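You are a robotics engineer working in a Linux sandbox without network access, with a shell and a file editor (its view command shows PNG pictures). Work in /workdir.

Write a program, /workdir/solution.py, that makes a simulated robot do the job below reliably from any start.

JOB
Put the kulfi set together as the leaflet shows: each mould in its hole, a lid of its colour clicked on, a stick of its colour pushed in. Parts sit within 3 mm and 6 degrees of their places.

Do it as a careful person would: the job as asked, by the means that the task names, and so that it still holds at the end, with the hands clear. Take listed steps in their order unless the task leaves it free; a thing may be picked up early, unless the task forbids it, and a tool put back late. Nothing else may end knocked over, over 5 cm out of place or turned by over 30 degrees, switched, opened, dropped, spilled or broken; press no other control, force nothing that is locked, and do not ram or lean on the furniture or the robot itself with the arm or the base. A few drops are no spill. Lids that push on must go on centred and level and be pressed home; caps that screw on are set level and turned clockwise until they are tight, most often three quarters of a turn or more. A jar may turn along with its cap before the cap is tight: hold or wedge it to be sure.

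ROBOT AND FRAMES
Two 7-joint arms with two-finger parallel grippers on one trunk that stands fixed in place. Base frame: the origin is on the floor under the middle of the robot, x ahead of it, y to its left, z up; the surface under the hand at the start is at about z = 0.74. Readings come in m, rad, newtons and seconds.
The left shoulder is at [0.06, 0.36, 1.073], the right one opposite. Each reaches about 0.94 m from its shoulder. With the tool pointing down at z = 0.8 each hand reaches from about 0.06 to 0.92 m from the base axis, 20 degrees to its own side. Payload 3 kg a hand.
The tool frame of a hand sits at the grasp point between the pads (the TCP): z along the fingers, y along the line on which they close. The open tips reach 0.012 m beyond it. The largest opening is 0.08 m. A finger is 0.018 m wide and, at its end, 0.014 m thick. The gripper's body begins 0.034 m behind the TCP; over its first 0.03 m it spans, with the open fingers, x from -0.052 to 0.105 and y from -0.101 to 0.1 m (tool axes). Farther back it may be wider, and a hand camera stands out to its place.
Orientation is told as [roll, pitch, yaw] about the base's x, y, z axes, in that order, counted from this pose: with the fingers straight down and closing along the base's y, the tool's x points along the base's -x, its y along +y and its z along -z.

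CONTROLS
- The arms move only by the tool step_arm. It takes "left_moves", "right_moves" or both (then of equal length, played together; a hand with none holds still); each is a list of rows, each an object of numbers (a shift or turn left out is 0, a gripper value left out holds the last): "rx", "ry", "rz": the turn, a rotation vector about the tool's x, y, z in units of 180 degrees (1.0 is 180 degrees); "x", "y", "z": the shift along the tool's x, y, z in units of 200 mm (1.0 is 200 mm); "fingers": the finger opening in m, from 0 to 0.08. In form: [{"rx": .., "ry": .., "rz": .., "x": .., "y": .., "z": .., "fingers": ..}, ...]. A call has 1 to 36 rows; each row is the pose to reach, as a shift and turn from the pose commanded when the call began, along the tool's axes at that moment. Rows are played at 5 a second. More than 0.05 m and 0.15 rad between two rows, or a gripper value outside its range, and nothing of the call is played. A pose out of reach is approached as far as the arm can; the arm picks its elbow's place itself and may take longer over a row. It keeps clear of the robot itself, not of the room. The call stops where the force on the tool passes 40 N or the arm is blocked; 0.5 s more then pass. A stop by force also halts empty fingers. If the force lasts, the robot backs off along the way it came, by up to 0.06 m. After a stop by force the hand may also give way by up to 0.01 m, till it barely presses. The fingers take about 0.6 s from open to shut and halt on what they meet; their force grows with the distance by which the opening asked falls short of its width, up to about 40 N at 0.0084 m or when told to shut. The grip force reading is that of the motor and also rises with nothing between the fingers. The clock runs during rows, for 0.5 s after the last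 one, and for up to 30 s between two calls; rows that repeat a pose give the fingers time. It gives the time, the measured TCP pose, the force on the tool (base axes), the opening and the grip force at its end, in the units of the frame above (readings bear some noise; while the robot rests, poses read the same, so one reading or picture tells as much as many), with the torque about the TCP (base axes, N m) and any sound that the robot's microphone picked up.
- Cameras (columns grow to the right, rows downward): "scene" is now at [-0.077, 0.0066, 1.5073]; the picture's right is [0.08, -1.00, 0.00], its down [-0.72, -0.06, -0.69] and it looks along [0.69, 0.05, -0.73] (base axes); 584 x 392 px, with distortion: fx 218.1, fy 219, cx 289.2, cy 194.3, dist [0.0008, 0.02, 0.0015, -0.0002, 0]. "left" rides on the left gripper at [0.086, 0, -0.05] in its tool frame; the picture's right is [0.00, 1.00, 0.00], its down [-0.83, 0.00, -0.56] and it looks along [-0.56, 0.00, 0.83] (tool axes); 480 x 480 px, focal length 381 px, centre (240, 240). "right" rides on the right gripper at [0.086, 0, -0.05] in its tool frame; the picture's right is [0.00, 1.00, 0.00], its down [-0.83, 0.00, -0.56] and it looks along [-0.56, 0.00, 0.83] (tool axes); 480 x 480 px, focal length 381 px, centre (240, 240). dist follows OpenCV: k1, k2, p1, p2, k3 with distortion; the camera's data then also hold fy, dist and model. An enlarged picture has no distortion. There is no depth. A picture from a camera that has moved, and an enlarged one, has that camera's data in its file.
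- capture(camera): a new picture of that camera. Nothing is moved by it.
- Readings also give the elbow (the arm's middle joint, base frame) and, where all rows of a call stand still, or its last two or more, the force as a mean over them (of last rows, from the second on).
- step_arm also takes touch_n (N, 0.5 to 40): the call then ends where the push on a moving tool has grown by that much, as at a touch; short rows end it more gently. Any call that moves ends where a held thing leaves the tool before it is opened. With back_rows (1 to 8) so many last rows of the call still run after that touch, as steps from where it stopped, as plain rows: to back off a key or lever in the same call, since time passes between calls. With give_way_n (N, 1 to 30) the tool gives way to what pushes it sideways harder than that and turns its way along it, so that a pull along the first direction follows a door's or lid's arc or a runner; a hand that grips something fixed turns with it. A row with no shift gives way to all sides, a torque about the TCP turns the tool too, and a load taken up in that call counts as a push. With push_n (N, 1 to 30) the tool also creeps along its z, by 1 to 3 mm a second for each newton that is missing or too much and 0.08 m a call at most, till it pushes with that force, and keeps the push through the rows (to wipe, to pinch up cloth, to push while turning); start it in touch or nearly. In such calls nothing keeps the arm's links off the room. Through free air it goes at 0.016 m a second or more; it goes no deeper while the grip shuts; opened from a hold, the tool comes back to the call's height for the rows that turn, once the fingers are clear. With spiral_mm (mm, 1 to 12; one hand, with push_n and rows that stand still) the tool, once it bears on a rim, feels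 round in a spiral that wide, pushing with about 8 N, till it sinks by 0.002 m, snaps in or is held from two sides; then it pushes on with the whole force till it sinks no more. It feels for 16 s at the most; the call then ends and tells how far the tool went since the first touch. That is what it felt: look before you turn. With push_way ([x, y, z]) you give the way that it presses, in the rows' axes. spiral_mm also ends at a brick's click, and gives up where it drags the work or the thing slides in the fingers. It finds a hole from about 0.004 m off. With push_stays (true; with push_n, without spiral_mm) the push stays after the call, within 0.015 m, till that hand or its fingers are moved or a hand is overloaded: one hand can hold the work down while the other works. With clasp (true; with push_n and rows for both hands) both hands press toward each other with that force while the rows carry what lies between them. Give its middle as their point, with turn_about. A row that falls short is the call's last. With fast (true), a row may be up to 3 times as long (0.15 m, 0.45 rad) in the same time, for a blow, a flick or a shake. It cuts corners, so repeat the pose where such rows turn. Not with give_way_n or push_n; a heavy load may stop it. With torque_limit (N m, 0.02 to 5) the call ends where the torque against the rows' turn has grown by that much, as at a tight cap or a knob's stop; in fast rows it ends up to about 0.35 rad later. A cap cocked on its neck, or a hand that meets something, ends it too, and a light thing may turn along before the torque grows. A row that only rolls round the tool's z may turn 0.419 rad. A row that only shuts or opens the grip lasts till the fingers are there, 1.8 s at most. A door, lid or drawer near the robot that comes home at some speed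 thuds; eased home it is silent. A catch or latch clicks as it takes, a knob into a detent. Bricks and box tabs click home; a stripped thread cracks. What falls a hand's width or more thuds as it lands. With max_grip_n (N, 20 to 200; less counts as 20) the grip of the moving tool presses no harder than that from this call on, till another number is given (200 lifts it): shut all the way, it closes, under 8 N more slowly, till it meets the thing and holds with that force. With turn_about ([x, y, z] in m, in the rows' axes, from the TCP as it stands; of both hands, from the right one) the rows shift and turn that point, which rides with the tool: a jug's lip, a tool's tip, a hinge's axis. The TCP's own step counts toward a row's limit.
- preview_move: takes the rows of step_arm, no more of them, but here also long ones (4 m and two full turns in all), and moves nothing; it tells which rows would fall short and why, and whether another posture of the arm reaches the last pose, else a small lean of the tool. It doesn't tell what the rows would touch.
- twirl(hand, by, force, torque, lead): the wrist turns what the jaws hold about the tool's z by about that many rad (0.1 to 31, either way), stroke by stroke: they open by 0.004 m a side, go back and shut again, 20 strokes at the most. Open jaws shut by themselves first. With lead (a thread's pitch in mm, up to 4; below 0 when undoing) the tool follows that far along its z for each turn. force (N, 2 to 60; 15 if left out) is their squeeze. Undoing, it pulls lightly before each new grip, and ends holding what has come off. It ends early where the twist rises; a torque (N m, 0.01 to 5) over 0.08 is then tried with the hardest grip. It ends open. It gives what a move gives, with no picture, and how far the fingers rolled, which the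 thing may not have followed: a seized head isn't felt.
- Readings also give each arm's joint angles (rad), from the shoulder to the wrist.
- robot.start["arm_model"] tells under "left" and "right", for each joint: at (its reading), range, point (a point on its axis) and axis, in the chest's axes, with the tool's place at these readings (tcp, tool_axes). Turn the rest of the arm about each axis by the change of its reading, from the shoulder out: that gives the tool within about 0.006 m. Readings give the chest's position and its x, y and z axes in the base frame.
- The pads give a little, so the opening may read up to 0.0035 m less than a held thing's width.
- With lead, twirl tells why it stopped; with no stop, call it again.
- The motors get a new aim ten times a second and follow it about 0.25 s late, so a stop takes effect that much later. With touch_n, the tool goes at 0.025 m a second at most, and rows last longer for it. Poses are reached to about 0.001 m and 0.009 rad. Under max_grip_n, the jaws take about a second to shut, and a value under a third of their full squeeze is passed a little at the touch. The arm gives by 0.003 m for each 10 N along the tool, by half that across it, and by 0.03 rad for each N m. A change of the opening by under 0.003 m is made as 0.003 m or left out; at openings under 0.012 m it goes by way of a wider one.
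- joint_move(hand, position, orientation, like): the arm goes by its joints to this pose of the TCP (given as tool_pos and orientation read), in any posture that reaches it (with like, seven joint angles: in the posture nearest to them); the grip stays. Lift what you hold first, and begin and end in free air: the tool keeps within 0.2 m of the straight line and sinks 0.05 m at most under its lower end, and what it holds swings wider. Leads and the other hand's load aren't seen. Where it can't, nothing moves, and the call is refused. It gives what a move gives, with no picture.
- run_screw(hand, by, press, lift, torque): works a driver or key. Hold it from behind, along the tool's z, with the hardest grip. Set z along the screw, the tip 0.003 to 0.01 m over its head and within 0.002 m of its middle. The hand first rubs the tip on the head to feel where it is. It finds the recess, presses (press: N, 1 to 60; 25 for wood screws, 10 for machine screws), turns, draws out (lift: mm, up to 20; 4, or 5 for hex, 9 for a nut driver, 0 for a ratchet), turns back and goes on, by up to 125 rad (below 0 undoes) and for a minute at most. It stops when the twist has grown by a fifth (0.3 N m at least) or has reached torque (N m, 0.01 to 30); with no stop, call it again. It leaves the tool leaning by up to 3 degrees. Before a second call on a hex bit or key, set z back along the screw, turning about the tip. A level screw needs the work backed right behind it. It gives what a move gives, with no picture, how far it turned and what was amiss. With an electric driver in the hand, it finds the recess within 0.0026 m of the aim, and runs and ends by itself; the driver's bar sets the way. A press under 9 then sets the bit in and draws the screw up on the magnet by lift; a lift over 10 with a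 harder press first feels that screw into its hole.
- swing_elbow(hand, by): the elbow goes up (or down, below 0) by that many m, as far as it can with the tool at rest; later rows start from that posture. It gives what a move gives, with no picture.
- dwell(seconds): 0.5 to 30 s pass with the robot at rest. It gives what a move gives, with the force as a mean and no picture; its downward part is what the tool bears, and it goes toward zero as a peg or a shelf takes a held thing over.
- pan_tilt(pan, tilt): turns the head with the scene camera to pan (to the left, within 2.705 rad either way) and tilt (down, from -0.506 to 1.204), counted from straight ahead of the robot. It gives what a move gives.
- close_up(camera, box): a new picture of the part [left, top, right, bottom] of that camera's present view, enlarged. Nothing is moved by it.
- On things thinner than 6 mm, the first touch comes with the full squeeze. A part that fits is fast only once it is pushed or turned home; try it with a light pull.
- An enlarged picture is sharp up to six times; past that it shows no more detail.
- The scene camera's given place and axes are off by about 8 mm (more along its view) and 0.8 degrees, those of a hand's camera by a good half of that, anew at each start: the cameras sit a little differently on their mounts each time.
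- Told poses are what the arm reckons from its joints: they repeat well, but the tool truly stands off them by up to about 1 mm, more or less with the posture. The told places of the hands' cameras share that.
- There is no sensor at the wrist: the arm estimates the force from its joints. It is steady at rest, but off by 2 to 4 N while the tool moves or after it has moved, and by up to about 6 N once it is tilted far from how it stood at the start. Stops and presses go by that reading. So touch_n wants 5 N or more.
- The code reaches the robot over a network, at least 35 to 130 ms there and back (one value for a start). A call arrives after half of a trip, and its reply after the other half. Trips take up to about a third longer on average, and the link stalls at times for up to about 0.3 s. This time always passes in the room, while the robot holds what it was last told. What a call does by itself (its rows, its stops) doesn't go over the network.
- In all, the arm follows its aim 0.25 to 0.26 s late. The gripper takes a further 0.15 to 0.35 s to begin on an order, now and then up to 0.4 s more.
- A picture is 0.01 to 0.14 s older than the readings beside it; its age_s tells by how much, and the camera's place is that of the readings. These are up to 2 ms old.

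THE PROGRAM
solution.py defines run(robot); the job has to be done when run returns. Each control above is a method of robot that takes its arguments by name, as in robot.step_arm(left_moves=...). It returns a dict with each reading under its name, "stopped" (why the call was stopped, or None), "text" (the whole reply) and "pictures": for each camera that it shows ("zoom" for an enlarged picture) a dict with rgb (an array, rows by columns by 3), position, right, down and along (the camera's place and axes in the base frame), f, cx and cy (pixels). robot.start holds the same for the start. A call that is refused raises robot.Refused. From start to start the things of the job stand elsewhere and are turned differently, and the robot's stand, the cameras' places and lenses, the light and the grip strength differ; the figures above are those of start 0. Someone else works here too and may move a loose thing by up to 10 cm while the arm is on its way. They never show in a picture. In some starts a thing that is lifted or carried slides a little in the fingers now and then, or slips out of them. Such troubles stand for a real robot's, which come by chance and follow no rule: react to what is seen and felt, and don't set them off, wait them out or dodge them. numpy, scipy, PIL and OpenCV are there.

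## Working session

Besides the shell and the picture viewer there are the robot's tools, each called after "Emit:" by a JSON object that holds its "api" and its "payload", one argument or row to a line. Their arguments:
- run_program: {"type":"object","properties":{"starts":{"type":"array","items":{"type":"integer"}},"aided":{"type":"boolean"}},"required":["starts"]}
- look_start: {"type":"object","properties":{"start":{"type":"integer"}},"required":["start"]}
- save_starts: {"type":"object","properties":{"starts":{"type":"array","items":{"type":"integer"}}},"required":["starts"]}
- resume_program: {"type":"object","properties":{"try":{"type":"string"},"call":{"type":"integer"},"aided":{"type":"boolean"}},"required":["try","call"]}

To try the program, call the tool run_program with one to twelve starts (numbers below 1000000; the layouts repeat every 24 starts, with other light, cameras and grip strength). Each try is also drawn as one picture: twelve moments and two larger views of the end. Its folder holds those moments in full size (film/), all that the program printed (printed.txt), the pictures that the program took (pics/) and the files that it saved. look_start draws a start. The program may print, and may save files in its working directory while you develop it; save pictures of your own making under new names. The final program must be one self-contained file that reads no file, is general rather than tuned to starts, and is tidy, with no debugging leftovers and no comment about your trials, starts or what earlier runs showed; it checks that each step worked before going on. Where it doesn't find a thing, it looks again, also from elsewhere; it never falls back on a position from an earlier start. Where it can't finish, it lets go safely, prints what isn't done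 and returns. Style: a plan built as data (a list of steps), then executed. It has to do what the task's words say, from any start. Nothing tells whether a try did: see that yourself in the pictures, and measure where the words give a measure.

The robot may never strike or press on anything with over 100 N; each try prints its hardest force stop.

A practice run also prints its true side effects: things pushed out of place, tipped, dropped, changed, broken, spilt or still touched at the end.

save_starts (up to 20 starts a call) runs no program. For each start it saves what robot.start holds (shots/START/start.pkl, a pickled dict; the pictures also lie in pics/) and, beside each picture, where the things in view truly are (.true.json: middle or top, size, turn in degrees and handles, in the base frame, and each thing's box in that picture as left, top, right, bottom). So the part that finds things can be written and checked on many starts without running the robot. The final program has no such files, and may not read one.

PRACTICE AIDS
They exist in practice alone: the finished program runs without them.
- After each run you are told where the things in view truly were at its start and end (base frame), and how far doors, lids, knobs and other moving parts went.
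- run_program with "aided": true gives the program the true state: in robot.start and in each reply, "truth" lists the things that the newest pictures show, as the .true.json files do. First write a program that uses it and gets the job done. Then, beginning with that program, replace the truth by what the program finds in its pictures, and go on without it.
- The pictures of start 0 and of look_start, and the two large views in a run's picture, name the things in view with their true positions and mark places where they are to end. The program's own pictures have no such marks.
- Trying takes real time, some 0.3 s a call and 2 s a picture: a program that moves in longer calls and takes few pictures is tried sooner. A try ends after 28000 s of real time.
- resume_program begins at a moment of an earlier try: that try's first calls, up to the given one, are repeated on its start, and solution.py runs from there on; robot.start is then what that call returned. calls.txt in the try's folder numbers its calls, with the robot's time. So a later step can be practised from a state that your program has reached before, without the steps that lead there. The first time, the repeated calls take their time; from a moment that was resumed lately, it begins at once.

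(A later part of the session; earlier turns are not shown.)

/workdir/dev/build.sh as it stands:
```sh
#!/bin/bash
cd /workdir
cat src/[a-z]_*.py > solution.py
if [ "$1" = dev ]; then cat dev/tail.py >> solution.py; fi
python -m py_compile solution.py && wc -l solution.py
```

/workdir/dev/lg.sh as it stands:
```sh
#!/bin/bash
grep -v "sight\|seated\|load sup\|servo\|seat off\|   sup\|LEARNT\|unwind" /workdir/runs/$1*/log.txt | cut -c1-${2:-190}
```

```bash
cd /workdir; sed -n 1,330p src/e_job.py
```

```text
# ---------------------------------------------------------------- looking at the table

# Views of the whole table, for the left hand: the camera's x and y, the yaw and the tilt (degrees).
SURVEY = [(0.46, 0.00, 0, -14), (0.62, 0.06, 0, -2), (0.62, 0.15, 10, -14), (0.62, 0.34, 0, -14),
          (0.50, 0.50, -10, -14), (0.44, 0.26, 0, -14)]
# Views round a point: yaw and tilt (degrees), how far to miss it (ahead, left), the tool's height.
ROUND_VIEWS = [(-70, 0, -0.03, 0, 0.15), (-30, -20, 0, 0.04, 0.16), (0, 12, -0.05, -0.03, 0.15),
               (35, -20, 0.02, -0.03, 0.19), (70, 0, 0, 0.03, 0.14), (0, 0, -0.06, 0, 0.21)]
IN_SEAT = [0.0007, 0.0007, 0.004, 0.02, 0.02, 0]
KINDS = list(SHAPES)


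class Bench:
    """What is known of the table, and the ways to find it out."""

    def __init__(self, robot):
        self.robot = robot
        self.hands = [Hand(robot, "left"), Hand(robot, "right")]
        self.stand = self.rack = self.leaflet = None
        self.colours = []               # of the holes, in the order of HOLES
        self.parts = {}                 # those in sight that no hand holds, by kind and colour
        self.home = set()
        self.spots = np.zeros((0, 3))   # places on the table where a part may be put down
        self.busy = self.hands[0]       # the hand that was last sent somewhere
        self.surveys = 0
        self.surveyed = False           # nothing has been touched since the last survey

    def things(self, but=None):
        things = [self.stand, self.rack, self.leaflet, *self.parts.values()]
        return [thing for thing in things if thing and thing.key != but]

    def loose(self, *kinds):
        return [part for key, part in self.parts.items() if key not in self.home and part.kind in kinds]

    def round_seat(self, key):
        """The things that a hand has to keep clear of when it fits the part."""
        return [thing for thing in self.things(but=key) if thing.colour != key[1] or thing.key not in self.home]

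    def holder(self):
        return next((hand for hand in self.hands if hand.load), None)

    def seat(self, key):
        kind, colour = key
        foot = self.stand.to_base(np.r_[HOLES[self.colours.index(colour)], SEATED_FOOT[kind]])
        return Thing(kind, colour, foot, sunk=0.0 if kind == "lid" else ENTRY[kind])

    def stands_in_seat(self, key):
        """Whether the part has entered its seat, so that it only wants pressing."""
        if key not in self.parts or key in self.home or self.parts[key].lean > FALLEN:
            return False
        off = self.parts[key].foot - self.seat(key).foot
        return length(off[:2]) < 0.005 and off[2] < ENTRY[key[0]] / 2

    def count_home(self, key):
        self.home.add(key)
        self.parts[key] = self.seat(key)

    def set_stand(self, stand):
        self.stand = replace(stand, foot=np.r_[stand.foot[:2], TABLE], axes=turn(UP * stand.yaw))
        self.parts.update({key: self.seat(key) for key in self.home})

    def face_stand(self):
        """The empty stand is alike both ways round: the leaflet's top row is to go to its far side."""
        if not self.home and self.stand.axes[0, 1] < 0:
            self.set_stand(replace(self.stand, axes=turn(UP * np.pi) @ self.stand.axes))

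    def park(self, hand):
        """Takes a hand out of the way; with a load it stays over the table."""
        rest = np.array([0.36, 0.55 * hand.sign, 1.12])
        if hand.load:
            rest = self.spots[length(self.spots - [0.6, 0.48 * hand.sign, TABLE]).argmin()] + 0.26 * UP
        if length(hand.pose.at - rest) > 0.02:
            hand.travel(Pose(rest, DOWN), self.things())
            if hand.winding > 0.4:
                hand.unwind()

    def travel(self, hand, goal, fingers=None):
        self.park(self.hands[hand is self.hands[0]])
        if hand.winding > 1.4:
            self.park(hand)
        self.busy = hand
        hand.travel(goal, self.things(), fingers)

    def look(self, hand):
        return hand.look(self.things())

    def survey(self):
        """Pictures of the whole table, each time from somewhat else."""
        ahead, lift = [(0.0, 0), (0.04, 6), (-0.04, -8)][self.surveys % 3]
        self.surveys += 1
        views = []
        for hand in sorted(self.hands, key=lambda hand: -hand.pose.at[0]):
            for x, y, yaw, tilt in SURVEY:
                axes = tool_axes(np.radians(yaw) * hand.sign, np.radians(tilt + lift))
                camera = np.array([x + ahead, 0.02 + y * hand.sign, 1.21])
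                self.travel(hand, hand.in_reach(Pose(camera - axes @ CAMERA_AT, axes)), None if hand.load else 0.08)
                views.append(hand.look([]))
        return views

    def look_round(self, point, hand=None):
        """Close pictures of a point from several sides."""
        hand = hand or min(self.hands, key=lambda hand: length(point - hand.shoulder) + 0.15 * bool(hand.load))
        views = []
        for yaw, tilt, ahead, left, height in ROUND_VIEWS:
            yaw = np.clip(np.radians(yaw), *(hand.easy_yaw(point) + np.radians([-120, 120])))
            axes = tool_axes(yaw, np.radians(tilt))
            sight, camera = axes @ CAMERA_AXES[:, 2], axes @ CAMERA_AT
            at = point + turn(UP * yaw) @ [ahead, left, 0] - camera
            at += sight * (TABLE + height - at[2]) / sight[2]
            for back in (0.0, 0.04, 0.08, 0.14):
                pose = hand.over(Pose(at - back * unit(at - hand.shoulder), axes), floor_over(self.things()))
                if min(hand.spare_reach(pose.at, axes), hand.room(pose.at, axes, self.things())) > 0.013:
                    self.travel(hand, pose, None if hand.load else 0.08)
                    views.append(self.look(hand))
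                    break
        return views

    def learn_table(self):
        """Calibrates the hand cameras on what they see, reads the leaflet and finds the set."""
        far = self.survey()
        stand = find_stand(far)
        maps = paint_maps(far, [stand])
        parts = [find_upright(key, far, maps) for key in itertools.product(KINDS[:2], COLOURS)]
        parts = [part for part in parts if part]
        if not parts:
            raise Trouble("no parts are in sight")
        close = []
        for hand in self.hands[::-1]:
            nearest = min(parts, key=lambda part: length(part.foot - [0.62, 0.27 * hand.sign, TABLE]))
            close.append(self.look_round(nearest.middle, hand))
        views = far + close[0] + close[1]
        things = fit([stand] + parts, views, resting, (0.012, 0.008, 0.005, 0.003, 0.0015, 0.001), mounts=True)
        for own in close:
            seen = fit(things, own, resting, (0.003, 0.0015, 0.001, 0.001), mounts=True)
            if sum(thing.support > 0.7 for thing in seen) < 2:
                raise Trouble("the cameras could not be calibrated")

        readings = [reading for reading in map(read_leaflet, views) if reading]
        if not readings or any(colours != readings[0][0] for colours, _ in readings):
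            raise Trouble("the leaflet could not be read")
        self.colours, self.leaflet = readings[0]
        self.set_stand(things[0])
        self.parts = {}
        self.find_all(far, KINDS)
        self.spots = find_spots(far, self.things())

    def find_all(self, views, from_afar=("mould", "stick")):
        """Makes sure of everything that is known, and looks for the rest.

        A lid that may have fallen wants a close look: from afar it is alike either way up.
        """
        self.rack = find_rack(views)
        self.find_stand_again(views)
        for view in views:
            view.scene = [self.stand, self.rack]
        for part in fit(self.loose(*KINDS), views, resting) if self.loose(*KINDS) else []:
            self.parts[part.key] = part
            if part.support < SURE:
                del self.parts[part.key]
        if self.home:
            self.inspect_stand()
        maps = paint_maps(views, self.things())
        for key in self.missing():
            part = key[0] in from_afar and find_upright(key, views, maps)
            if part and part.support > (SURE if key[0] == "stick" else 0.65):
                self.parts[key] = part
        for key in self.missing():
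            self.search(key, views)
        self.surveyed = True

    def missing(self):
        held = [hand.load.key for hand in self.hands if hand.load]
        return [key for key in itertools.product(KINDS, COLOURS) if key not in self.parts and key not in held]

    def find_stand_again(self, views):
        """Of its old place and the likeliest new one, either way round, the one that it and its parts bear out."""
        found = find_stand(views)
        options = []
        for stand in (self.stand, found, replace(found, axes=turn(UP * np.pi) @ found.axes)):
            self.set_stand(stand)
            for view in views:
                view.scene = [self.stand] + [self.seat(key) for key in self.home]
            self.set_stand(fit([self.stand], views, resting, (0.003, 0.0015, 0.001))[0])
            seated = [support(self.seat(key), views, 0.003) for key in self.home]
            options.append((self.stand.support + sum(seated), self.stand))
        evidence, stand = max(options, key=lambda option: option[0])
        self.set_stand(stand)
        self.face_stand()
        if evidence < SURE:
            raise Moved("the stand was not found")

    def inspect_stand(self):
        """Looks at each stack from its top down: which parts are home, and which stand loosely in their seats."""
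        views = self.look_round(self.stand.at(0.09))
        self.find_stand_again(views)
        for key in itertools.product(KINDS[::-1], COLOURS):
            seat, lid = self.seat(key), self.parts.get(("lid", key[1]))
            covered = length(lid.foot - seat.at(0.08)) < 0.06 if lid else ("lid", key[1]) in self.missing()
            if (key[0] == "mould" and key in self.home and covered) or key not in self.home.union(self.missing()):
                continue
            for view in views:
                view.scene = [self.stand] + [self.seat(other) for other in self.home]
            guesses = [replace(seat, foot=seat.foot + UP * rise) for rise in (0.0, 0.005, 0.010)]
            part = max(fit(guesses, views, IN_SEAT, (0.003, 0.0015, 0.001)), key=lambda guess: snugness(guess, views))
            rise = part.foot[2] - seat.foot[2]
            if part.support < SURE or rise > 0.004:
                self.home.discard(key)
                self.parts.pop(key, None)
            if part.support > 0.7 and rise < ENTRY[key[0]] / 2 and key not in self.home:
                self.parts[key] = part

    def search(self, key, views):
        """Looks closely at each unexplained spot of the part's colour."""
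        best = None
        for point in find_paint(key[1], views, paint_maps(views, self.things())):
            close = self.look_round(point)
            part = find_fallen(key, point, close, paint_maps(close, self.things()))
            if part and part.support > (best.support if best else 0.7):
                best = part
            if best and best.support > 0.88:
                break
        if best:
            self.parts[key] = best

    def sight(self, hand, thing, needed=True):
        """The thing as a new picture shows it.  Unless it is needed, it may be hidden."""
        view = self.look(hand)
        if not needed and view.shows(np.vstack(pieces(thing)), thing.key).mean() < 0.4:
            return thing
        seen = fit([thing], [view], close_by)[0]
        if seen.support < SURE:
            raise Moved(f"the {thing.name} is not where it was")
        view.scene = self.things(but=thing.key) + [seen]
        if needed and not self.surveyed and stray_paint(view, seen.middle):
            raise Moved(f"something has come near the {thing.name}")
        return seen

    def measure_seat(self, key, view):
        """Where the part has to go: a mould by the stand, the others by the part that takes them."""
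        seat = self.seat(key)
        below = self.stand if key[0] == "mould" else self.seat((KINDS[KINDS.index(key[0]) - 1], key[1]))
        seen = fit([below], [view], close_by)[0]
        if seen.support < SURE:
            raise Moved(f"the {below.name} is not where it was")
        if not self.surveyed and stray_paint(view, seat.middle):
            raise Moved(f"something has come near the seat of the {seat.name}")
        if key[0] == "mould":
            self.set_stand(seen)
        return replace(seat, foot=seen.to_base((seat.foot - below.foot) @ below.axes))


# ---------------------------------------------------------------- handling

GRIP_FORCE = {"mould": 28, "lid": 200, "stick": 200}           # N; 200 is the full squeeze
GIRTH = {"mould": 0.96, "lid": 1.0, "stick": 1.0}              # the thin moulds give in that grip
PRESS_FORCE = {"mould": 10, "lid": 26, "stick": 14}
LOOK_HEIGHT = {"mould": 0.107, "lid": 0.075, "stick": 0.107}   # of a held part over its seat
EASY = 1.0                                                     # the most that an easy grasp costs
# The leans at which a part may be let go on the table; what lies upside down is first laid on its side.
RESTS = {"mould": np.radians([0, 92.5]), "lid": np.radians([0, 20, 92.5]), "stick": [np.pi / 2]}
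# Where a part is tried in turn: off its measured seat, along the hand's heading and across it.
TRIES = 0.001 * np.array([(0, 0), (0, 0), (-1, 0), (1, 0), (0, 1), (0, -1), (-2, 0), (2, 0)])


class Job(Bench):
    """The ways to take parts and to fit them."""

    def backed(self, hand, pose, height):
        """The pose drawn back along the fingers, to where the camera sees its place from above the things."""
        height = max(height, hand.over(pose, floor_over(self.things())).at[2] - pose.at[2])
        return hand.in_reach(pose.shifted(pose.axes[:, 2] * height / pose.axes[2, 2]))

    def rise(self, hand):
        hand.go([hand.over(hand.pose, floor_over(self.things()))], step=0.025)

    def pick(self, grasp):
        hand, pose, part = grasp.hand, grasp.pose, self.parts[grasp.load.key]
        self.travel(hand, self.backed(hand, pose, 0.09), grasp.opening())
        for stage, height in enumerate((max(heights(part)[1] + 0.028, pose.at[2]), pose.at[2], None)):
            seen = self.sight(hand, part, needed=stage == 0)
            between = (pose.at - part.foot) @ part.axis
            pose = pose.shifted((seen.at(between) - part.at(between)) * [1, 1, 0])
            part = self.parts[part.key] = seen
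            if height:
                hand.lower(pose.at_height(height))
        if length((pose.at - hand.pose.at)[:2]) > 0.001:
            hand.lower(pose.at_height(hand.pose.at[2]))
        self.surveyed = False
        hand.fingers(0.0 if grasp.margin > 0 else 2 * SPREAD, GRIP_FORCE[part.kind])
        if not -0.005 < (hand.gap - grasp.width) * np.sign(grasp.margin) < 0.002:
            hand.fingers(grasp.opening())
            raise Moved(f"the fingers did not close on the {part.name}")
        load = hand.pose.to_tool(replace(self.parts.pop(part.key), sunk=0.0, girth=GIRTH[part.kind]))
        load.foot[1] -= load.at(between)[1]
        hand.load, hand.grasp, hand.mishaps = load, grasp, 0
        self.rise(hand)
        hand.measure_load(self.look(hand))

    def release(self, hand):
        part, hand.load = replace(hand.held, girth=1.0), None
        self.parts[part.key] = part
        hand.fingers(hand.grasp.opening(NARROW))
        self.rise(hand)

    def put_down(self, transfer):
        """Sets the load down on the table."""
        hand, goal = transfer.grasp.hand, transfer.goal
        self.travel(hand, self.backed(hand, hand.placing(goal, transfer.axes), 0.09))
        view = self.look(hand)
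        hand.measure_load(view)
        if not self.surveyed and stray_paint(view, goal.middle):
            raise Moved(f"something lies where the {goal.name} was to go")
        pose = hand.placing(goal, transfer.axes)
        hand.lower(pose.shifted(0.008 * UP))
        hand.follow([pose.shifted(-0.006 * UP)], step=0.0012, touch_n=TOUCH)
        self.surveyed = False
        self.release(hand)
        self.parts[goal.key] = self.sight(hand, settled(goal))

    def let_go(self, hand):
        """Leaves the load, however it is held, on the freest spot of the table, to be found anew."""
        room = clearance(self.spots, self.things(), 0.14) - 0.1 * length(self.spots - self.stand.foot)
        room -= length((self.spots - hand.shoulder)[:, :2]) > 0.75
        pose = Pose(self.spots[room.argmax()], DOWN)
        self.travel(hand, hand.over(pose, floor_over(self.things())))
        hand.follow([hand.over(pose, TABLE - 0.01)], step=0.01, touch_n=TOUCH)
        key = hand.load.key
        self.release(hand)
        raise Moved(f"the {self.parts.pop(key).name} had to be left in the open")
```

```bash
cd /workdir; sed -n 330,610p src/e_job.py
```

```text
    def insert(self, transfer):
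        """Lines the load up with its seat, lowers it in, presses it home and looks at it."""
        hand, key = transfer.grasp.hand, transfer.goal.key
        kind = key[0]
        yaw = turn(UP * bearing(transfer.axes[:, 1]))
        for ahead, across in TRIES:
            look = self.backed(hand, hand.placing(self.seat(key), transfer.axes), LOOK_HEIGHT[kind])
            if kind == "stick":   # so that it does not show against its own lid
                look = hand.in_reach(look.shifted(0.035 * yaw[:, 0] * np.sign(yaw[:, 0] @ (hand.shoulder - look.at))))
            self.travel(hand, look)
            view = self.look(hand)
            hand.measure_load(view)
            seat = self.measure_seat(key, view)
            pose = hand.placing(seat, transfer.axes).shifted(yaw @ [across, ahead, 0])
            if angle_between(pose.axes[:, 2], transfer.axes[:, 2]) > 0.1:
                return   # it has turned in the fingers, so the way has to be planned anew
            hover = pose.shifted(UP * (ENTRY[kind] + 0.008))
            hand.go([pose.at_height(hand.pose.at[2])], step=0.02)
            if hand.follow([hover], touch_n=TOUCH):
                continue
            view = self.look(hand)
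            if kind == "lid" and support(view.held, [view]) < SURE:
                continue   # it has slid on the way down
            if hand.follow([hover, hover, pose.shifted(-0.016 * UP)], step=0.01, touch_n=TOUCH):
                if hand.held.foot[2] - seat.foot[2] < ENTRY[kind] / 2:
                    break
        else:
            raise Trouble(f"the {seat.name} does not go in")
        self.surveyed = False
        clicked = self.press(hand, PRESS_FORCE[kind])
        self.release(hand)
        if self.height_over_seat(hand, seat) < 0.0025 and (clicked or kind != "lid"):
            self.count_home(key)

    def height_over_seat(self, hand, part):
        """Looks at a part that has been pressed."""
        part = self.parts[part.key] = fit([part], [self.look(hand)], IN_SEAT)[0]
        if part.support < SURE:
            raise Moved(f"the {part.name} does not show in its seat")
        return part.foot[2] - self.seat(part.key).foot[2]

    @staticmethod
    def press(hand, force):
        """Presses straight down; tells whether a click has been heard."""
        heard = hand.heard
        hand.follow([hand.pose.shifted(-0.03 * UP)], step=0.0015, touch_n=force)
        return "snap" in heard + hand.heard

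    def press_from_above(self, part):
        """Presses a part home with the shut fingertips."""
        best = cheapest(touches(self.hands, part, part.at(HEIGHT[part.kind]), TILTS[::2], self.things(but=part.key)))
        if not best:
            raise Trouble(f"no hand can press the {part.name}")
        hand = best.hand
        self.travel(hand, self.backed(hand, best.pose, 0.06), 0.0)
        seen = self.sight(hand, part)
        hand.lower(best.pose.shifted(seen.foot - part.foot + 0.006 * UP))
        self.press(hand, PRESS_FORCE[part.kind] + 6)
        self.rise(hand)
        hand.fingers(0.08)
        if self.height_over_seat(hand, replace(seen, foot=np.r_[seen.foot[:2], self.seat(part.key).foot[2]])) < 0.004:
            self.count_home(part.key)

    def drag(self, drag):
        """Sets the shut fingertips on a part and slides it along; it has to be found anew."""
        hand, pose, part = drag.touch.hand, drag.touch.pose, self.parts[drag.touch.load.key]
        self.travel(hand, self.backed(hand, pose, 0.09), 0.08)
        pose = pose.shifted((self.sight(hand, part).middle - part.middle) * [1, 1, 0])
        hand.fingers(0.0)
        hand.lower(pose.at_height(heights(part)[1] + 0.025))
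        self.surveyed = False
        del self.parts[part.key]
        if hand.follow([pose.shifted(-0.02 * UP)], step=0.002, touch_n=TOUCH):
            pressed = hand.pose.shifted(-0.0025 * UP)
            hand.follow([pressed] * 3 + [pressed.shifted(drag.shift)], step=0.005, touch_n=3 * TOUCH)
        self.rise(hand)
        raise Moved(f"the {part.name} had to be pushed")

    def shove(self, drag):
        """Pushes the stand along with the open fingers; it has to be found anew."""
        hand, pose = drag.touch.hand, drag.touch.pose
        self.travel(hand, self.backed(hand, pose, 0.06), 0.08)
        hand.lower(pose)
        self.surveyed = False
        hand.follow([pose.shifted(drag.shift)], step=0.005, touch_n=2 * TOUCH)
        back = hand.pose.shifted(-RUN_UP * unit(drag.shift))
        self.set_stand(back.to_base(drag.touch.load))
        hand.go([back], step=0.005)
        self.rise(hand)
        raise Moved("the stand had to be pushed aside")

    # ------------------------------------------------------------ choosing the way

    def grasps(self, key, things, ways=grasps):
        hand = self.holder()
        if hand:
            return [replace(hand.grasp, cost=0.0, pose=hand.pose, load=hand.load)]
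        if key not in self.parts:
            raise Moved(f"the {key[1]} {key[0]} is not in sight")
        snug = [replace(thing, girth=0.88) if thing.key in self.home else thing for thing in things]
        for near in (things, snug):   # if need be, the seated parts give way a little
            found = [grasp for hand in self.hands for grasp in ways(hand, self.parts[key], near)]
            if found:
                break
        return found

    def detour(self, key, future=()):
        """The easiest transfer to a free spot of the table from where the part can go on."""
        things = self.things(but=key)
        options = self.grasps(key, things)
        if not options:
            return None
        later = things + list(future)
        room = clearance(self.spots, later, 0.14)
        spans = np.array([length((self.spots - hand.shoulder)[:, :2]) for hand in self.hands])
        found = []
        for lean in RESTS[key[0]]:
            if any(found) or (key in self.parts and lean > max(RESTS[key[0]][0], self.parts[key].lean - 0.3)):
                break
            for hand, span in zip(self.hands, spans):
                own = [grasp for grasp in options if grasp.hand is hand]
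                merit = room - 0.3 * (spans.max(0) - 0.76).clip(0) - 0.3 * (span - 0.7).clip(0)
                merit[(span > 0.77) | (room < RADIUS[key[0]] + 0.025)] = -np.inf
                for _ in range(4 if own else 0):
                    spot = self.spots[merit.argmax()]
                    there = np.isfinite(merit.max()) and best_transfer(own, leaning(key, spot, lean), things)
                    if there:
                        again = [grasp for other in self.hands for grasp in grasps(other, settled(there.goal), later)]
                        then = (leaning(key, spot, RESTS[key[0]][-2]) if lean > np.pi / 2 else
                                leaning(key, spot, 0) if future else self.seat(key))
                        onward = best_transfer(again, then, self.round_seat(key))
                        found.append(onward and replace(there, cost=there.cost + onward.cost + 1))
                    merit[length(self.spots - spot) < 0.07] = -np.inf
        return cheapest(found)

    def move_aside(self, key, future=()):
        for _ in range(2):
            transfer = self.detour(key, future)
            if not transfer:
                self.bring_out(key)
                raise Trouble(f"found no way to move the {key[1]} {key[0]} aside")
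            if self.holder():
                return self.put_down(transfer)
            self.pick(transfer.grasp)

    def make_way(self, parts, gone, coming):
        """Moves aside those of the parts that are far harder to take once things have gone and come."""
        for part in parts:
            now = self.things(but=part.key)
            then = [thing for thing in now if thing.key not in gone]
            then += [thing for thing in coming if thing.key != part.key]
            easiest = [min((grasp.cost for grasp in self.grasps(part.key, things)), default=np.inf)
                       for things in (now, then)]
            if easiest[1] > max(EASY, easiest[0] + 0.5) and self.detour(part.key, coming):
                self.move_aside(part.key, coming)
            elif np.isinf(easiest[1]):
                self.bring_out(part.key)

    def free_hands(self, but=None):
        """Puts down what is held; the part `but` is kept if it shows in the fingers and gives little trouble."""
        hand = self.holder()
        if not hand:
            return
        self.park(hand)
        try:
            hand.measure_load(self.look(hand))
        except Trouble:
            self.let_go(hand)
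        if hand.mishaps > 3:
            self.let_go(hand)
        if hand.load.key != but:
            transfer = self.detour(hand.load.key)
            self.put_down(transfer) if transfer else self.let_go(hand)

    def bring_out(self, key):
        """For a lid or a fallen part with no planned way: gets it into the open, or the stand away from it."""
        part, things = self.parts.get(key) or self.holder().held, self.things(but=key)
        if part.kind != "lid" and part.lean < FALLEN:
            return
        grasp = cheapest(self.grasps(key, things))
        if not grasp and part.kind == "lid":
            grasp = cheapest(self.grasps(key, things, rough_grasps))
        if grasp:
            if not self.holder():
                self.pick(grasp)
            self.let_go(grasp.hand)
        pushes = [best_drag(self.hands, part, things) if part.kind == "lid" else
                  abs(part.axis[2]) < 0.25 and best_slide(self.hands, part, things, self.spots)]
        if self.home and not on_stand(part, self.stand):
            pushes.append(best_shove(self.hands, self.stand, part, things, self.spots))
        push = cheapest(pushes)
        if push:
            self.drag(push) if push is pushes[0] else self.shove(push)

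    # ------------------------------------------------------------ the steps

    def draw_stand_near(self):
        """Brings the stand to where both hands reach its holes, if they do not already."""
        self.free_hands()
        fixtures = [self.rack, self.leaflet] + self.loose("stick")
        for _ in range(len(self.parts)):
            shift, twist, blocking = plan_stand(self.stand, self.hands, fixtures, self.loose("mould", "lid"))
            way = [replace(self.stand, foot=foot, axes=turn(UP * yaw))
                   for foot, yaw in zip(*stand_way(self.stand, shift, twist))][2::2]
            if not blocking:
                break
            self.move_aside(blocking[0].key, way)
        if length(shift) + abs(twist) < 1e-6:
            return
        self.make_way(self.loose("mould", "lid"), [], way)
        hand, poses = plan_stand_grasp(self.stand, shift, twist, self.hands, self.things(but=self.stand.key))
        held = poses[0].to_tool(self.stand)
        self.travel(hand, self.backed(hand, poses[0], 0.10), STAND_OPENING)
        stand = self.stand
        for height in (0.03, 0.0):
            stand = self.sight(hand, stand)
            axes = stand.axes @ held.axes.T
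            hand.lower(Pose(stand.foot - axes @ held.foot, axes).at_height(poses[0].at[2] + height))
        self.surveyed = False
        hand.fingers(0.0)
        if not 0.029 < hand.gap < 0.040:
            hand.fingers(STAND_OPENING)
            raise Moved("the fingers did not close on the stand")
        try:
            hand.go([pose.shifted(0.004 * UP) for pose in [hand.pose] + poses[1:]], step=0.015)
            hand.follow([hand.pose.shifted(-0.012 * UP)], step=0.0015, touch_n=TOUCH)
        finally:
            self.set_stand(hand.pose.to_base(held))
            hand.fingers(STAND_OPENING)
        hand.go([hand.pose.shifted(0.1 * UP)], step=0.025)
        self.set_stand(self.sight(hand, self.stand))
        self.face_stand()

    def clear_stand(self):
        """Moves away the parts that the filled stand would keep the hands from."""
        self.free_hands()
        moulds, lids = ([self.seat((kind, colour)) for colour in self.colours] for kind in KINDS[:2])
        self.make_way(self.loose("lid"), [mould.key for mould in moulds], moulds + lids)
        self.make_way(self.loose("mould"), [], moulds)

    def assemble(self, kind, colour):
        key = kind, colour
        self.free_hands(but=key)
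        for _ in range(12):
            if self.stands_in_seat(key):
                self.press_from_above(self.parts[key])
            if key in self.home:
                return
            direct = best_transfer(self.grasps(key, self.things(but=key)), self.seat(key), self.round_seat(key))
            transfer = direct if direct and direct.cost < 2.0 else cheapest([direct, self.detour(key)])
            if not transfer:
                self.bring_out(key)
                break
            if not self.holder():
                self.pick(transfer.grasp)
            elif transfer is direct:
                self.insert(transfer)
            else:
                self.put_down(transfer)
        raise Trouble(f"found no way to bring the {colour} {kind} to its seat")

    def check_set(self):
        """Looks the finished set over from all round."""
        count = len(self.home)
        self.inspect_stand()
        if len(self.home) < count:
            raise Moved("a part is no longer in its seat")

    def withdraw(self):
        self.free_hands()
        for hand in self.hands:
            self.park(hand)
```

```bash
cd /workdir; cat dev/resume.py; cat dev/x_one.py; cat dev/chaos.py; cat dev/tail.py; sed -n 150,185p runs/055_start213/calls.txt | cut -c1-200
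```

```text
# dev build that takes over the knowledge of RUN at picture N:  resume.py RUN N [extra.py]
exec(open('/workdir/dev/lib.py').read())
import base64,subprocess
r=Run(sys.argv[1]); n=int(sys.argv[2]); M=r.mounts()
n0=next(e['n'] for e in r.V if np.any(e['mount']))
far=[r.view(e['n'],M[e['side']]) for e in r.V[:n0]]; T=list(r.things(n).values())
T0=[Thing(**t) for t in pickle.load(open(r.dir+'/things.pkl','rb'))]
state=dict(things=[vars(t) for t in T],mounts=M,spots=find_spots([v for v in far if v.at[2]>1.19],T0))
subprocess.run(['/workdir/dev/build.sh','dev'])
open('/workdir/solution.py','a').write('''
import base64
_STATE = pickle.loads(base64.b64decode(%r))
def _restore(j):
    T = [Thing(**t) for t in _STATE['things']]
    j.stand, j.rack, j.leaflet = T[:3]; j.parts = {t.key: t for t in T[3:]}; j.spots = _STATE['spots']
    j.colours = ['red', 'yellow', 'green', 'blue', 'pink', 'purple']
    j.home = {k for k, t in j.parts.items() if length(t.foot - j.seat(k).foot) < 0.003}
    for h in j.hands: h.mount[:] = _STATE['mounts'][h.side]
    _extra(j)
    j.find_all(j.survey())
def _extra(j): pass
Job.learn_table = _restore
if any(t['kind'] == 'mould' and t['sunk'] for t in _STATE['things']):
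    Job.draw_stand_near = Job.clear_stand = lambda j: None
''' % base64.b64encode(pickle.dumps(state)) + (open(sys.argv[3]).read() if sys.argv[3:] else ''))
print('call', [l.split()[0] for l in open(r.dir+'/calls.txt') if 'capture' in l][n-1])

_mp3 = make_plan
def make_plan(colours):
    return [s for s in _mp3(colours) if s.part == ONLY]

# ---- fault injection (practice only): lets some loads fall on their way
_CH = dict(rng=None, plan=None, count={})
_travel0 = Hand.travel
def _travel(hand, goal, things, fingers=None):
    if _CH['rng'] is None:
        rng = _CH['rng'] = np.random.default_rng(int(abs(hand.robot.start['right_tool_pos'][0]) * 1e4) + int(hand.robot.start['pictures']['left']['rgb'].sum()) % 1000)
        _CH['plan'] = {(k, int(rng.integers(1, 10))) for k in KINDS_DROPPED}
    if hand.load and _CH.get('armed') == hand.load.key:
        _CH['armed'] = None
        go = hand.go
        def cut(poses, **k):
            n = max(1, int(len(poses) * _CH['rng'].uniform(0.2, 1.05)))
            go(poses[:n], **k)
            print('CHAOS drop', hand.load.name, hand.held.middle * 1e3)
            hand.fingers(min(0.08, hand.grasp.width + 0.012)); hand.fingers(0.0)
        hand.go = cut
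        try: return _travel0(hand, goal, things, fingers)
        finally: del hand.go
    return _travel0(hand, goal, things, fingers)
Hand.travel = _travel
def _arm(r, j, g):
    k = g.load.kind; n = _CH['count'][k] = _CH['count'].get(k, 0) + 1
    if (k, n) in _CH['plan'] and g.margin > 0: _CH['armed'] = g.load.key
_wrap(Job, 'pick', after=_arm)
KINDS_DROPPED = ['lid'] * 6
_mp1 = make_plan
def make_plan(colours): return [s for s in _mp1(colours) if s.part[:1] != ('stick',) or 'stick' in KINDS_DROPPED]
_as = Job.assemble
def _assemble(j, *key):
    try: return _as(j, *key)
    except Trouble as t:
        if 'found no way' in str(t):
            _CH[key] = _CH.get(key, 0) + 1
            if _CH[key] >= 2: next(s for s in _CH['steps'] if s.part == key).failures = 99
        raise
Job.assemble = _assemble
_mp2 = make_plan
def make_plan(colours):
    _CH['steps'] = _mp2(colours); return _CH['steps']


# ================= dev logging (not in the final program)
import pickle, time, sys
np.set_printoptions(precision=1, suppress=True, linewidth=200)
_T = {}; _S = dict(clock=0, pic=0, depth=0); _VIEWS = []
import builtins
_LINES = []
def _log(*a): _LINES.append(" ".join(map(str, (f"[{_S['clock']:.0f}s p{_S['pic']}]", *a))))
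def print(*a):
    _log('!!', *a)
    if a[0].startswith(('END', 'Not done')): builtins.print(_LINES[-1][:110])
def _true(thing):
    return _T.get("kulfi stand" if thing.kind == "stand" else thing.name)
def _err(thing):
    t = _true(thing)
    return "" if t is None else f"err{(thing.middle - t['centre']) * 1e3}"
class _Robot:
    def __init__(s, r): s.r = r; s.start = r.start; s.Refused = r.Refused
    def __getattr__(s, name):
        def call(**kw):
            o = getattr(s.r, name)(**kw)
            if 'clock' in o: _S['clock'] = o['clock']
            if name == 'capture':
                _S['pic'] += 1; _T.clear()
                for t in o.get('truth') or []: _T[t['name']] = t
            if name == 'step_arm':
                side = 'left' if 'left_moves' in kw else 'right'
                for l in o['text'].split('\n'):
                    if 'out of reach' in l: _log('   SHORT', l[:4], l[l.find('('):], o[side + '_joint angles'], o[side + '_tool_pos'], o[side + '_orientation'])
                if (o['stopped'] or o.get('heard')):
                    st = (o['stopped'] or '')
                    st = 'touch' if 'as much as was asked' in st else st
                    _log('   stop', st, kw.get('touch_n'), 'heard', o.get('heard'), 'z %.4f' % o[side + '_tool_pos'][2], 'F', o[side + '_contact_force'], 'gap', o[side + '_finger_gap'])
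            return o
        return call
def _wrap(cls, name, before=None, after=None):
    f = getattr(cls, name)
    def g(*a, **k):
        if before: before(*a, **k)
        r = f(*a, **k)
        if after: after(r, *a, **k)
        return r
    setattr(cls, name, g)
def _ang(axes):
    y, p, r = Rotation.from_matrix(axes @ DOWN).as_euler('ZYX', degrees=True); return f"yaw {y:.0f} tilt {-p:.0f}"
_wrap(Job, 'pick', before=lambda j, g: _log('PICK', g.load.name, g.hand.side, 'cost %.2f' % g.cost, 'w %.0f' % (g.width * 1e3), 'at', j.parts[g.load.key].foot * 1e3, 'lean %.0f' % np.degrees(j.parts[g.load.key].lean), _ang(g.pose.axes)))
_wrap(Hand, 'unwind', before=lambda h: _log('   unwind', h.side, h.joints))
def _fo(r, h, poses, **k):
    if len(poses) == 3 and k.get('touch_n'): _log('   servo hover', (_S['from'] - poses[0].at) * 1e3, 'end', (h.pose.at - poses[2].at)[:2] * 1e3)
_wrap(Hand, 'follow', before=lambda h, *a, **k: _S.update({'from': h.pose.at}), after=_fo)
_wrap(Job, 'insert', before=lambda j, t: _log(' INSERT cost %.2f' % t.cost, t.goal.foot * 1e3, _ang(t.axes)))
_wrap(Job, 'put_down', before=lambda j, t: _log(' PUT cost %.2f' % t.cost, t.goal.foot * 1e3, 'lean %.0f' % np.degrees(t.goal.lean), _ang(t.axes)))
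_wrap(Job, 'let_go', before=lambda j, h: print(' LET GO', h.load.name))
_wrap(Job, 'drag', before=lambda j, d: print(' DRAG', d.touch.load.name, d.touch.hand.side, 'cost %.1f' % d.cost, _ang(d.touch.pose.axes), j.parts[d.touch.load.key].middle * 1e3, 'by', d.shift * 1e3))
_wrap(Job, 'shove', before=lambda j, d: print(' SHOVE', d.touch.hand.side, 'cost %.1f' % d.cost, _ang(d.touch.pose.axes), 'by', d.shift * 1e3))
_wrap(Job, 'press_from_above', before=lambda j, p: print(' PRESS ABOVE', p.name, p.foot * 1e3))
_wrap(Bench, 'sight', after=lambda r, j, hand, thing, **k: _log('   sight', thing.name, 'sup %.2f' % r.support, 'shift', (r.foot - thing.foot) * 1e3, _err(r)))
def _ml(r, hand, view):
    d = (hand.load.foot - _S['load'].foot) * 1e3
    _log('   load sup %.2f' % hand.load.support, 'moved %.1f' % length(d), 'foot', hand.load.foot * 1e3, 'axis', np.degrees(hand.load.axis[:2]), _err(hand.held))
_wrap(Hand, 'measure_load', before=lambda hand, view: _S.update(load=hand.load), after=_ml)
_wrap(Bench, 'measure_seat', after=lambda r, j, key, view: _log('   seat off', (r.foot - j.seat(key).foot) * 1e3, _err(r)[:0]))
_wrap(Bench, 'find_all', before=lambda j, v, *a: _log('FIND ALL'), after=lambda r, j, v, *a: _log('   found; weak', [(t.name, round(float(t.support), 2)) for t in [j.stand, j.rack] + j.loose(*KINDS) if t.support < 0.7], 'missing', j.missing(), 'home', len(j.home)))
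def _se(r, j, key, v):
    p = j.parts.get(key); t = p and _true(p)
    print('SEARCH', key, p and ('sup %.2f lean %.0f' % (p.support, np.degrees(p.lean)), p.middle * 1e3, _err(p), t and t.get('tilt')))
_wrap(Bench, 'search', after=_se)
_fit = fit
def fit(things, views, slack, *a, **k):
    r = _fit(things, views, slack, *a, **k)
    if slack is IN_SEAT: _log('   seated sup %.2f' % r[0].support, (r[0].foot - things[0].foot) * 1e3, 'lean %.1f' % np.degrees(r[0].lean))
    return r
_plan_stand = plan_stand
def plan_stand(*a):
    r = _plan_stand(*a); _log('STAND', a[0].foot * 1e3, '%.0f' % np.degrees(a[0].yaw), 'shift', r[0] * 1e3, 'twist %.0f' % np.degrees(r[1]), [p.name for p in r[2]]); return r
_look = Hand.look
def _look2(hand, scene):
    v = _look(hand, scene); _VIEWS.append(dict(n=_S['pic'], side=hand.side, gap=hand.gap, mount=hand.mount.copy(), load=hand.load and vars(hand.load).copy(), truth=dict(_T), things=[vars(t).copy() for t in _S['job'].things()])); return v
Hand.look = _look2
_make_plan = make_plan
def make_plan(colours):
    j = _S['job']
    _log('LEARNT', colours, [(h.mount * 1e3).round(1).tolist() for h in j.hands]); _log('   sup', [round(float(t.support), 2) for t in j.things()])
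    pickle.dump([vars(t) for t in j.things()], open('things.pkl', 'wb'))
    return _make_plan(colours)
_wrap(Bench, '__init__', after=lambda r, j, robot: _S.update(job=j))
_run = run
def run(robot):
    t0 = time.process_time()
    try:
        _run(_Robot(robot))
    finally:
        pickle.dump(_VIEWS, open('views.pkl', 'wb')); print('END cpu %.0f' % (time.process_time() - t0), 'home', len(_S['job'].home))
        open('log.txt', 'w').write("\n".join(_LINES) + "\n")
150 292.3 s step_arm
151 292.3 s capture
152 299.4 s step_arm
153 299.5 s capture
154 300.4 s step_arm
155 303.2 s step_arm
156 303.2 s capture
157 305.4 s step_arm
158 305.5 s capture
159 307.1 s step_arm
160 308.7 s step_arm
161 308.8 s capture
162 313.6 s step_arm
163 317.4 s step_arm
164 317.4 s capture
165 319.9 s step_arm
166 319.9 s capture
167 322.0 s step_arm
168 322.0 s capture
169 324.4 s step_arm
170 324.5 s capture
171 326.9 s step_arm
172 327.0 s capture
173 329.6 s step_arm
174 329.7 s capture
175 332.7 s step_arm
176 337.6 s step_arm
177 337.7 s capture
178 340.1 s step_arm
179 340.2 s capture
180 342.2 s step_arm
181 342.3 s capture
182 344.7 s step_arm
183 344.8 s capture
184 347.2 s step_arm
185 347.2 s capture
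```

```bash
cd /workdir; cat dev/x_slide.py; cat dev/t70.py; ls runs | tail -32; cat runs/055_start213/printed.txt | cut -c1-200 | head -30; dev/lg.sh 056 | head -40
```

```text
def best_slide(hands, part, things, spots):
    """The easiest drag of a lying mould or stick to where it can be taken: lengthwise, so that it does not roll."""
    point, radius = (part.at(0.055), 0.019) if part.kind == "mould" else (part.at(0.074), RADIUS["stick"])
    ahead, left = heading(bearing(part.axis)), heading(bearing(part.axis) + np.pi / 2)
    found = []
    for far, sense, drift in itertools.product((0.04, 0.08, 0.12, 0.16, 0.21, 0.26), (1, -1), (0, -0.012, 0.012)):
        way = np.linspace(0, 1, 14)[:, None] * (sense * far * ahead + drift * left)
        astray = [length((spots - point - shift)[:, :2]).min() for shift in way[[0, -1]]]
        room = clearance(part.at(HEIGHT[part.kind] * (sense > 0)) + way[1:], things).min()
        if room < radius / 3 or astray[1] > astray[0] + 0.015:
            continue
        taking = taking_cost(hands, replace(part, foot=part.foot + way[-1] - drift / 2 * left), things)
        leans = np.radians(np.arange(-30, 31, 5)) if taking < NO_GRASP else []
        for hand, side, tilt, aside in itertools.product(hands, (1, -1), leans, (0, 0.005)):
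            yaw = bearing(part.axis) + side * np.pi / 2
            axes = tool_axes(yaw, tilt)
            pose = Pose(point - axes @ [-aside * np.sign(tilt), 0, radius + 0.012] - drift / 4 * left, axes)
            cost = awkwardness(hand, pose.at + way, np.full(14, yaw), tilt, 0.0, things).max() + 4 * abs(tilt)
            if np.isfinite(cost):
                touch = Grasp(hand, cost, pose, 0.0, pose.to_tool(part), 0.0)
                found.append(Drag(touch, cost + taking + 3 * far + 60 * (aside + abs(drift)), way[-1]))
        if found and drift > 0 and sense < 0 and FAST: break
    return cheapest(found)
FAST=False
exec(open('/workdir/dev/lib2.py').read())
r=Run(sys.argv[1]); r,j=full(sys.argv[1],len(r.V)); key=tuple(sys.argv[2:4])
part=j.parts[key]; things=j.things(but=key); spots=j.spots
print(part.middle,part.axis,'rack',j.rack.foot,np.degrees(j.rack.yaw))
point, radius = (part.at(0.055), 0.019) if part.kind == "mould" else (part.at(0.074), RADIUS["stick"])
for sense, far in itertools.product((1, -1), (0.04, 0.08, 0.12, 0.16, 0.21, 0.26)):
    way = np.linspace(0, far, 14)[:, None] * sense * heading(bearing(part.axis))
    astray = [length((spots - point - shift)[:, :2]).min() for shift in way[[0, -1]]]
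    room = clearance(part.at(HEIGHT[part.kind] * (sense > 0)) + way[1:], things).min()
    print(sense,far,way[-1],'astray',np.array(astray)*1e3,'room %.0f'%(room*1e3),'take %.1f'%taking_cost(j.hands, replace(part, foot=part.foot + way[-1]), things))
050_start175
050_start178
050_start182
051_start80
052_start80
053_start65
054_start200
054_start201
054_start202
054_start203
054_start204
054_start205
054_start206
054_start207
054_start208
054_start209
054_start210
054_start211
055_start212
055_start213
055_start214
055_start215
055_start216
055_start217
055_start218
055_start219
055_start220
055_start221
055_start222
055_start223
056_start213
057_start213
draw the stand into reach: the yellow lid slipped out of the fingers
fit the green mould: the green mould slipped out of the fingers
fit the green mould: found no way to bring the green mould to its seat
fit the green mould: found no way to bring the green mould to its seat
fit the green mould: found no way to bring the green mould to its seat
fit the green mould: found no way to bring the green mould to its seat
fit the green mould: found no way to bring the green mould to its seat
fit the green mould: found no way to bring the green mould to its seat
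fit the green mould: found no way to bring the green mould to its seat
fit the green mould: found no way to bring the green mould to its seat
fit the green mould: found no way to bring the green mould to its seat
Not done: fit the green mould; fit the green lid; fit the yellow lid; fit the red lid; fit the purple lid; fit the pink lid; fit the blue lid; fit the green stick; fit the yellow stick; fit the red st
[397s p24] FIND ALL
[422s p30] !! SEARCH ('mould', 'green') ('sup 0.97 lean 84', array([696. , 193.5, 756.9]), 'err[-1.  -0.5 -0.1]', 84)
[422s p30]    found; weak [('wood rack', 0.67)] missing [] home 0
[422s p30] !! fit the green mould: found no way to bring the green mould to its seat
[422s p30] !! fit the green mould: found no way to bring the green mould to its seat
[465s p42] FIND ALL
[465s p42]    found; weak [('green stick', 0.66)] missing [] home 0
[465s p42] !! fit the green mould: found no way to bring the green mould to its seat
[504s p54] FIND ALL
[504s p54]    found; weak [('wood rack', 0.65)] missing [] home 0
[504s p54] !! fit the green mould: found no way to bring the green mould to its seat
[549s p66] FIND ALL
[549s p66]    found; weak [('wood rack', 0.67)] missing [] home 0
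[549s p66] !! fit the green mould: found no way to bring the green mould to its seat
[604s p78] FIND ALL
[604s p78]    found; weak [] missing [] home 0
[604s p78] !! fit the green mould: found no way to bring the green mould to its seat
[652s p90] FIND ALL
[652s p90]    found; weak [('wood rack', 0.65)] missing [] home 0
[652s p90] !! fit the green mould: found no way to bring the green mould to its seat
[699s p102] FIND ALL
[699s p102]    found; weak [('wood rack', 0.67)] missing [] home 0
[699s p102] !! fit the green mould: found no way to bring the green mould to its seat
[739s p114] FIND ALL
[739s p114]    found; weak [('blue stick', 0.68)] missing [] home 0
[739s p114] !! fit the green mould: found no way to bring the green mould to its seat
[786s p126] FIND ALL
[786s p126]    found; weak [('wood rack', 0.65), ('green stick', 0.68)] missing [] home 0
[786s p126] !! fit the green mould: found no way to bring the green mould to its seat
[795s p126] !! Not done: fit the green mould
[795s p126] !! END cpu 61 home 0
```

```bash
cd /workdir; head -3 runs/056_start213/calls.txt; wc -l runs/056_start213/calls.txt; grep -c capture runs/056_start213/calls.txt; ls runs/056_start213 | head; grep -n "FIND ALL\|LEARNT\|PICK" runs/056_start213/log.txt | head -5; sed -n 160,166p runs/056_start213/calls.txt
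```

```text
1 3.0 s step_arm
2 5.1 s step_arm
3 5.2 s capture
439 runs/056_start213/calls.txt
191
calls.txt
film
film.png
log.txt
pics
printed.txt
solution.py
things.pkl
views.pkl
2:[397s p24] FIND ALL
5:[422s p30] LEARNT ['red', 'yellow', 'green', 'blue', 'pink', 'purple'] [[-1.7, -2.0, -2.6, 0.6, 10.1, 2.0], [-0.5, -1.0, 8.4, 4.9, 1.9, 2.8]]
10:[465s p42] FIND ALL
13:[504s p54] FIND ALL
16:[549s p66] FIND ALL
160 308.7 s step_arm
161 308.8 s capture
162 313.6 s step_arm
163 317.2 s step_arm
164 317.2 s capture
165 319.7 s step_arm
166 319.7 s capture
```

```bash
cd /workdir; dev/build.sh dev; sed -n 186,192p runs/056_start213/calls.txt
```

```text
2157 solution.py
186 349.7 s step_arm
187 349.8 s capture
188 355.8 s step_arm
189 355.9 s capture
190 358.5 s step_arm
191 358.6 s capture
192 361.3 s step_arm
```

Emit:
{"api": "resume_program", "payload": {
  "try": "056_start213",
  "call": 186,
  "aided": true
}}

```text
start 213: the program ran to its end; ended at 1112 s after 444 calls; force stops 0; side effects: none; picture: runs/058_start213/film.png
truly, at the start (base frame, m): kulfi stand middle [0.826, 0.119, 0.765], turned -6.0 degrees; red mould middle [0.601, 0.44, 0.78], turned 107.0 degrees; red stick middle [0.62, 0.192, 0.791], turned -87.0 degrees; yellow mould middle [0.785, 0.295, 0.78], turned 136.0 degrees; yellow stick middle [0.613, 0.326, 0.791], turned -87.0 degrees; green mould middle [0.678, 0.511, 0.78], turned 107.0 degrees; green stick middle [0.623, 0.147, 0.791], turned -87.0 degrees; blue mould middle [0.888, 0.278, 0.78], turned -178.0 degrees; blue stick middle [0.618, 0.237, 0.791], turned -87.0 degrees; pink mould middle [0.907, 0.416, 0.78], turned 166.0 degrees; pink stick middle [0.625, 0.102, 0.791], turned -87.0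 degrees; purple mould middle [0.7, 0.432, 0.78], turned 159.0 degrees; purple stick middle [0.616, 0.282, 0.791], turned -87.0 degrees; red lid middle [0.647, -0.183, 0.749], turned 94.0 degrees; yellow lid middle [0.676, -0.084, 0.749], turned 68.0 degrees; green lid middle [0.64, 0.014, 0.749], turned 121.0 degrees
truly, at the end (base frame, m): kulfi stand middle [0.724, -0.015, 0.765], turned 64.0 degrees; red mould middle [0.786, 0.032, 0.788], turned 77.0 degrees; red stick middle [0.786, 0.032, 0.826], turned -57.0 degrees; yellow mould middle [0.756, -0.03, 0.788], turned 127.0 degrees; yellow stick middle [0.757, -0.03, 0.826], turned -79.0 degrees; green mould middle [0.725, -0.093, 0.788], turned 93.0 degrees; green stick middle [0.725, -0.093, 0.826], turned -106.0 degrees; blue mould middle [0.723, 0.064, 0.788], turned 123.0 degrees; blue stick middle [0.724, 0.063, 0.826], turned -97.0 degrees; pink mould middle [0.693, 0.0, 0.788], turned 86.0 degrees; pink stick middle [0.693, 0.001, 0.826], turned -87.0 degrees; purple mould middle [0.662, -0.063, 0.788], turned 117.0 degrees; purple stick middle [0.663, -0.063, 0.826], turned -118.0 degrees; red lid middle [0.786, 0.032, 0.829], turned 65.0 degrees; yellow lid middle [0.756, -0.03, 0.829], turned 64.0 degrees; green lid middle [0.725, -0.093, 0.829], turned 145.0 degrees
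[1112s p164] !! END cpu 115 home 18
```

```bash
cd /workdir; dev/lg.sh 058 | grep -v "PICK\|INSERT\|stop" | head -40
```

```text
[443s p24] FIND ALL
[474s p30] !! SEARCH ('mould', 'green') ('sup 0.88 lean 0', array([711.7, -82.9, 830.7]), 'err[ 3.7 -2.9  0.7]', 0)
[474s p30]    found; weak [('wood rack', 0.68)] missing [] home 0
[474s p30] STAND [725.2 -17.  740. ] -116 shift [0. 0. 0.] twist 0 []
[1112s p164] !! The kulfi set is put together.
[1112s p164] !! END cpu 115 home 18
```

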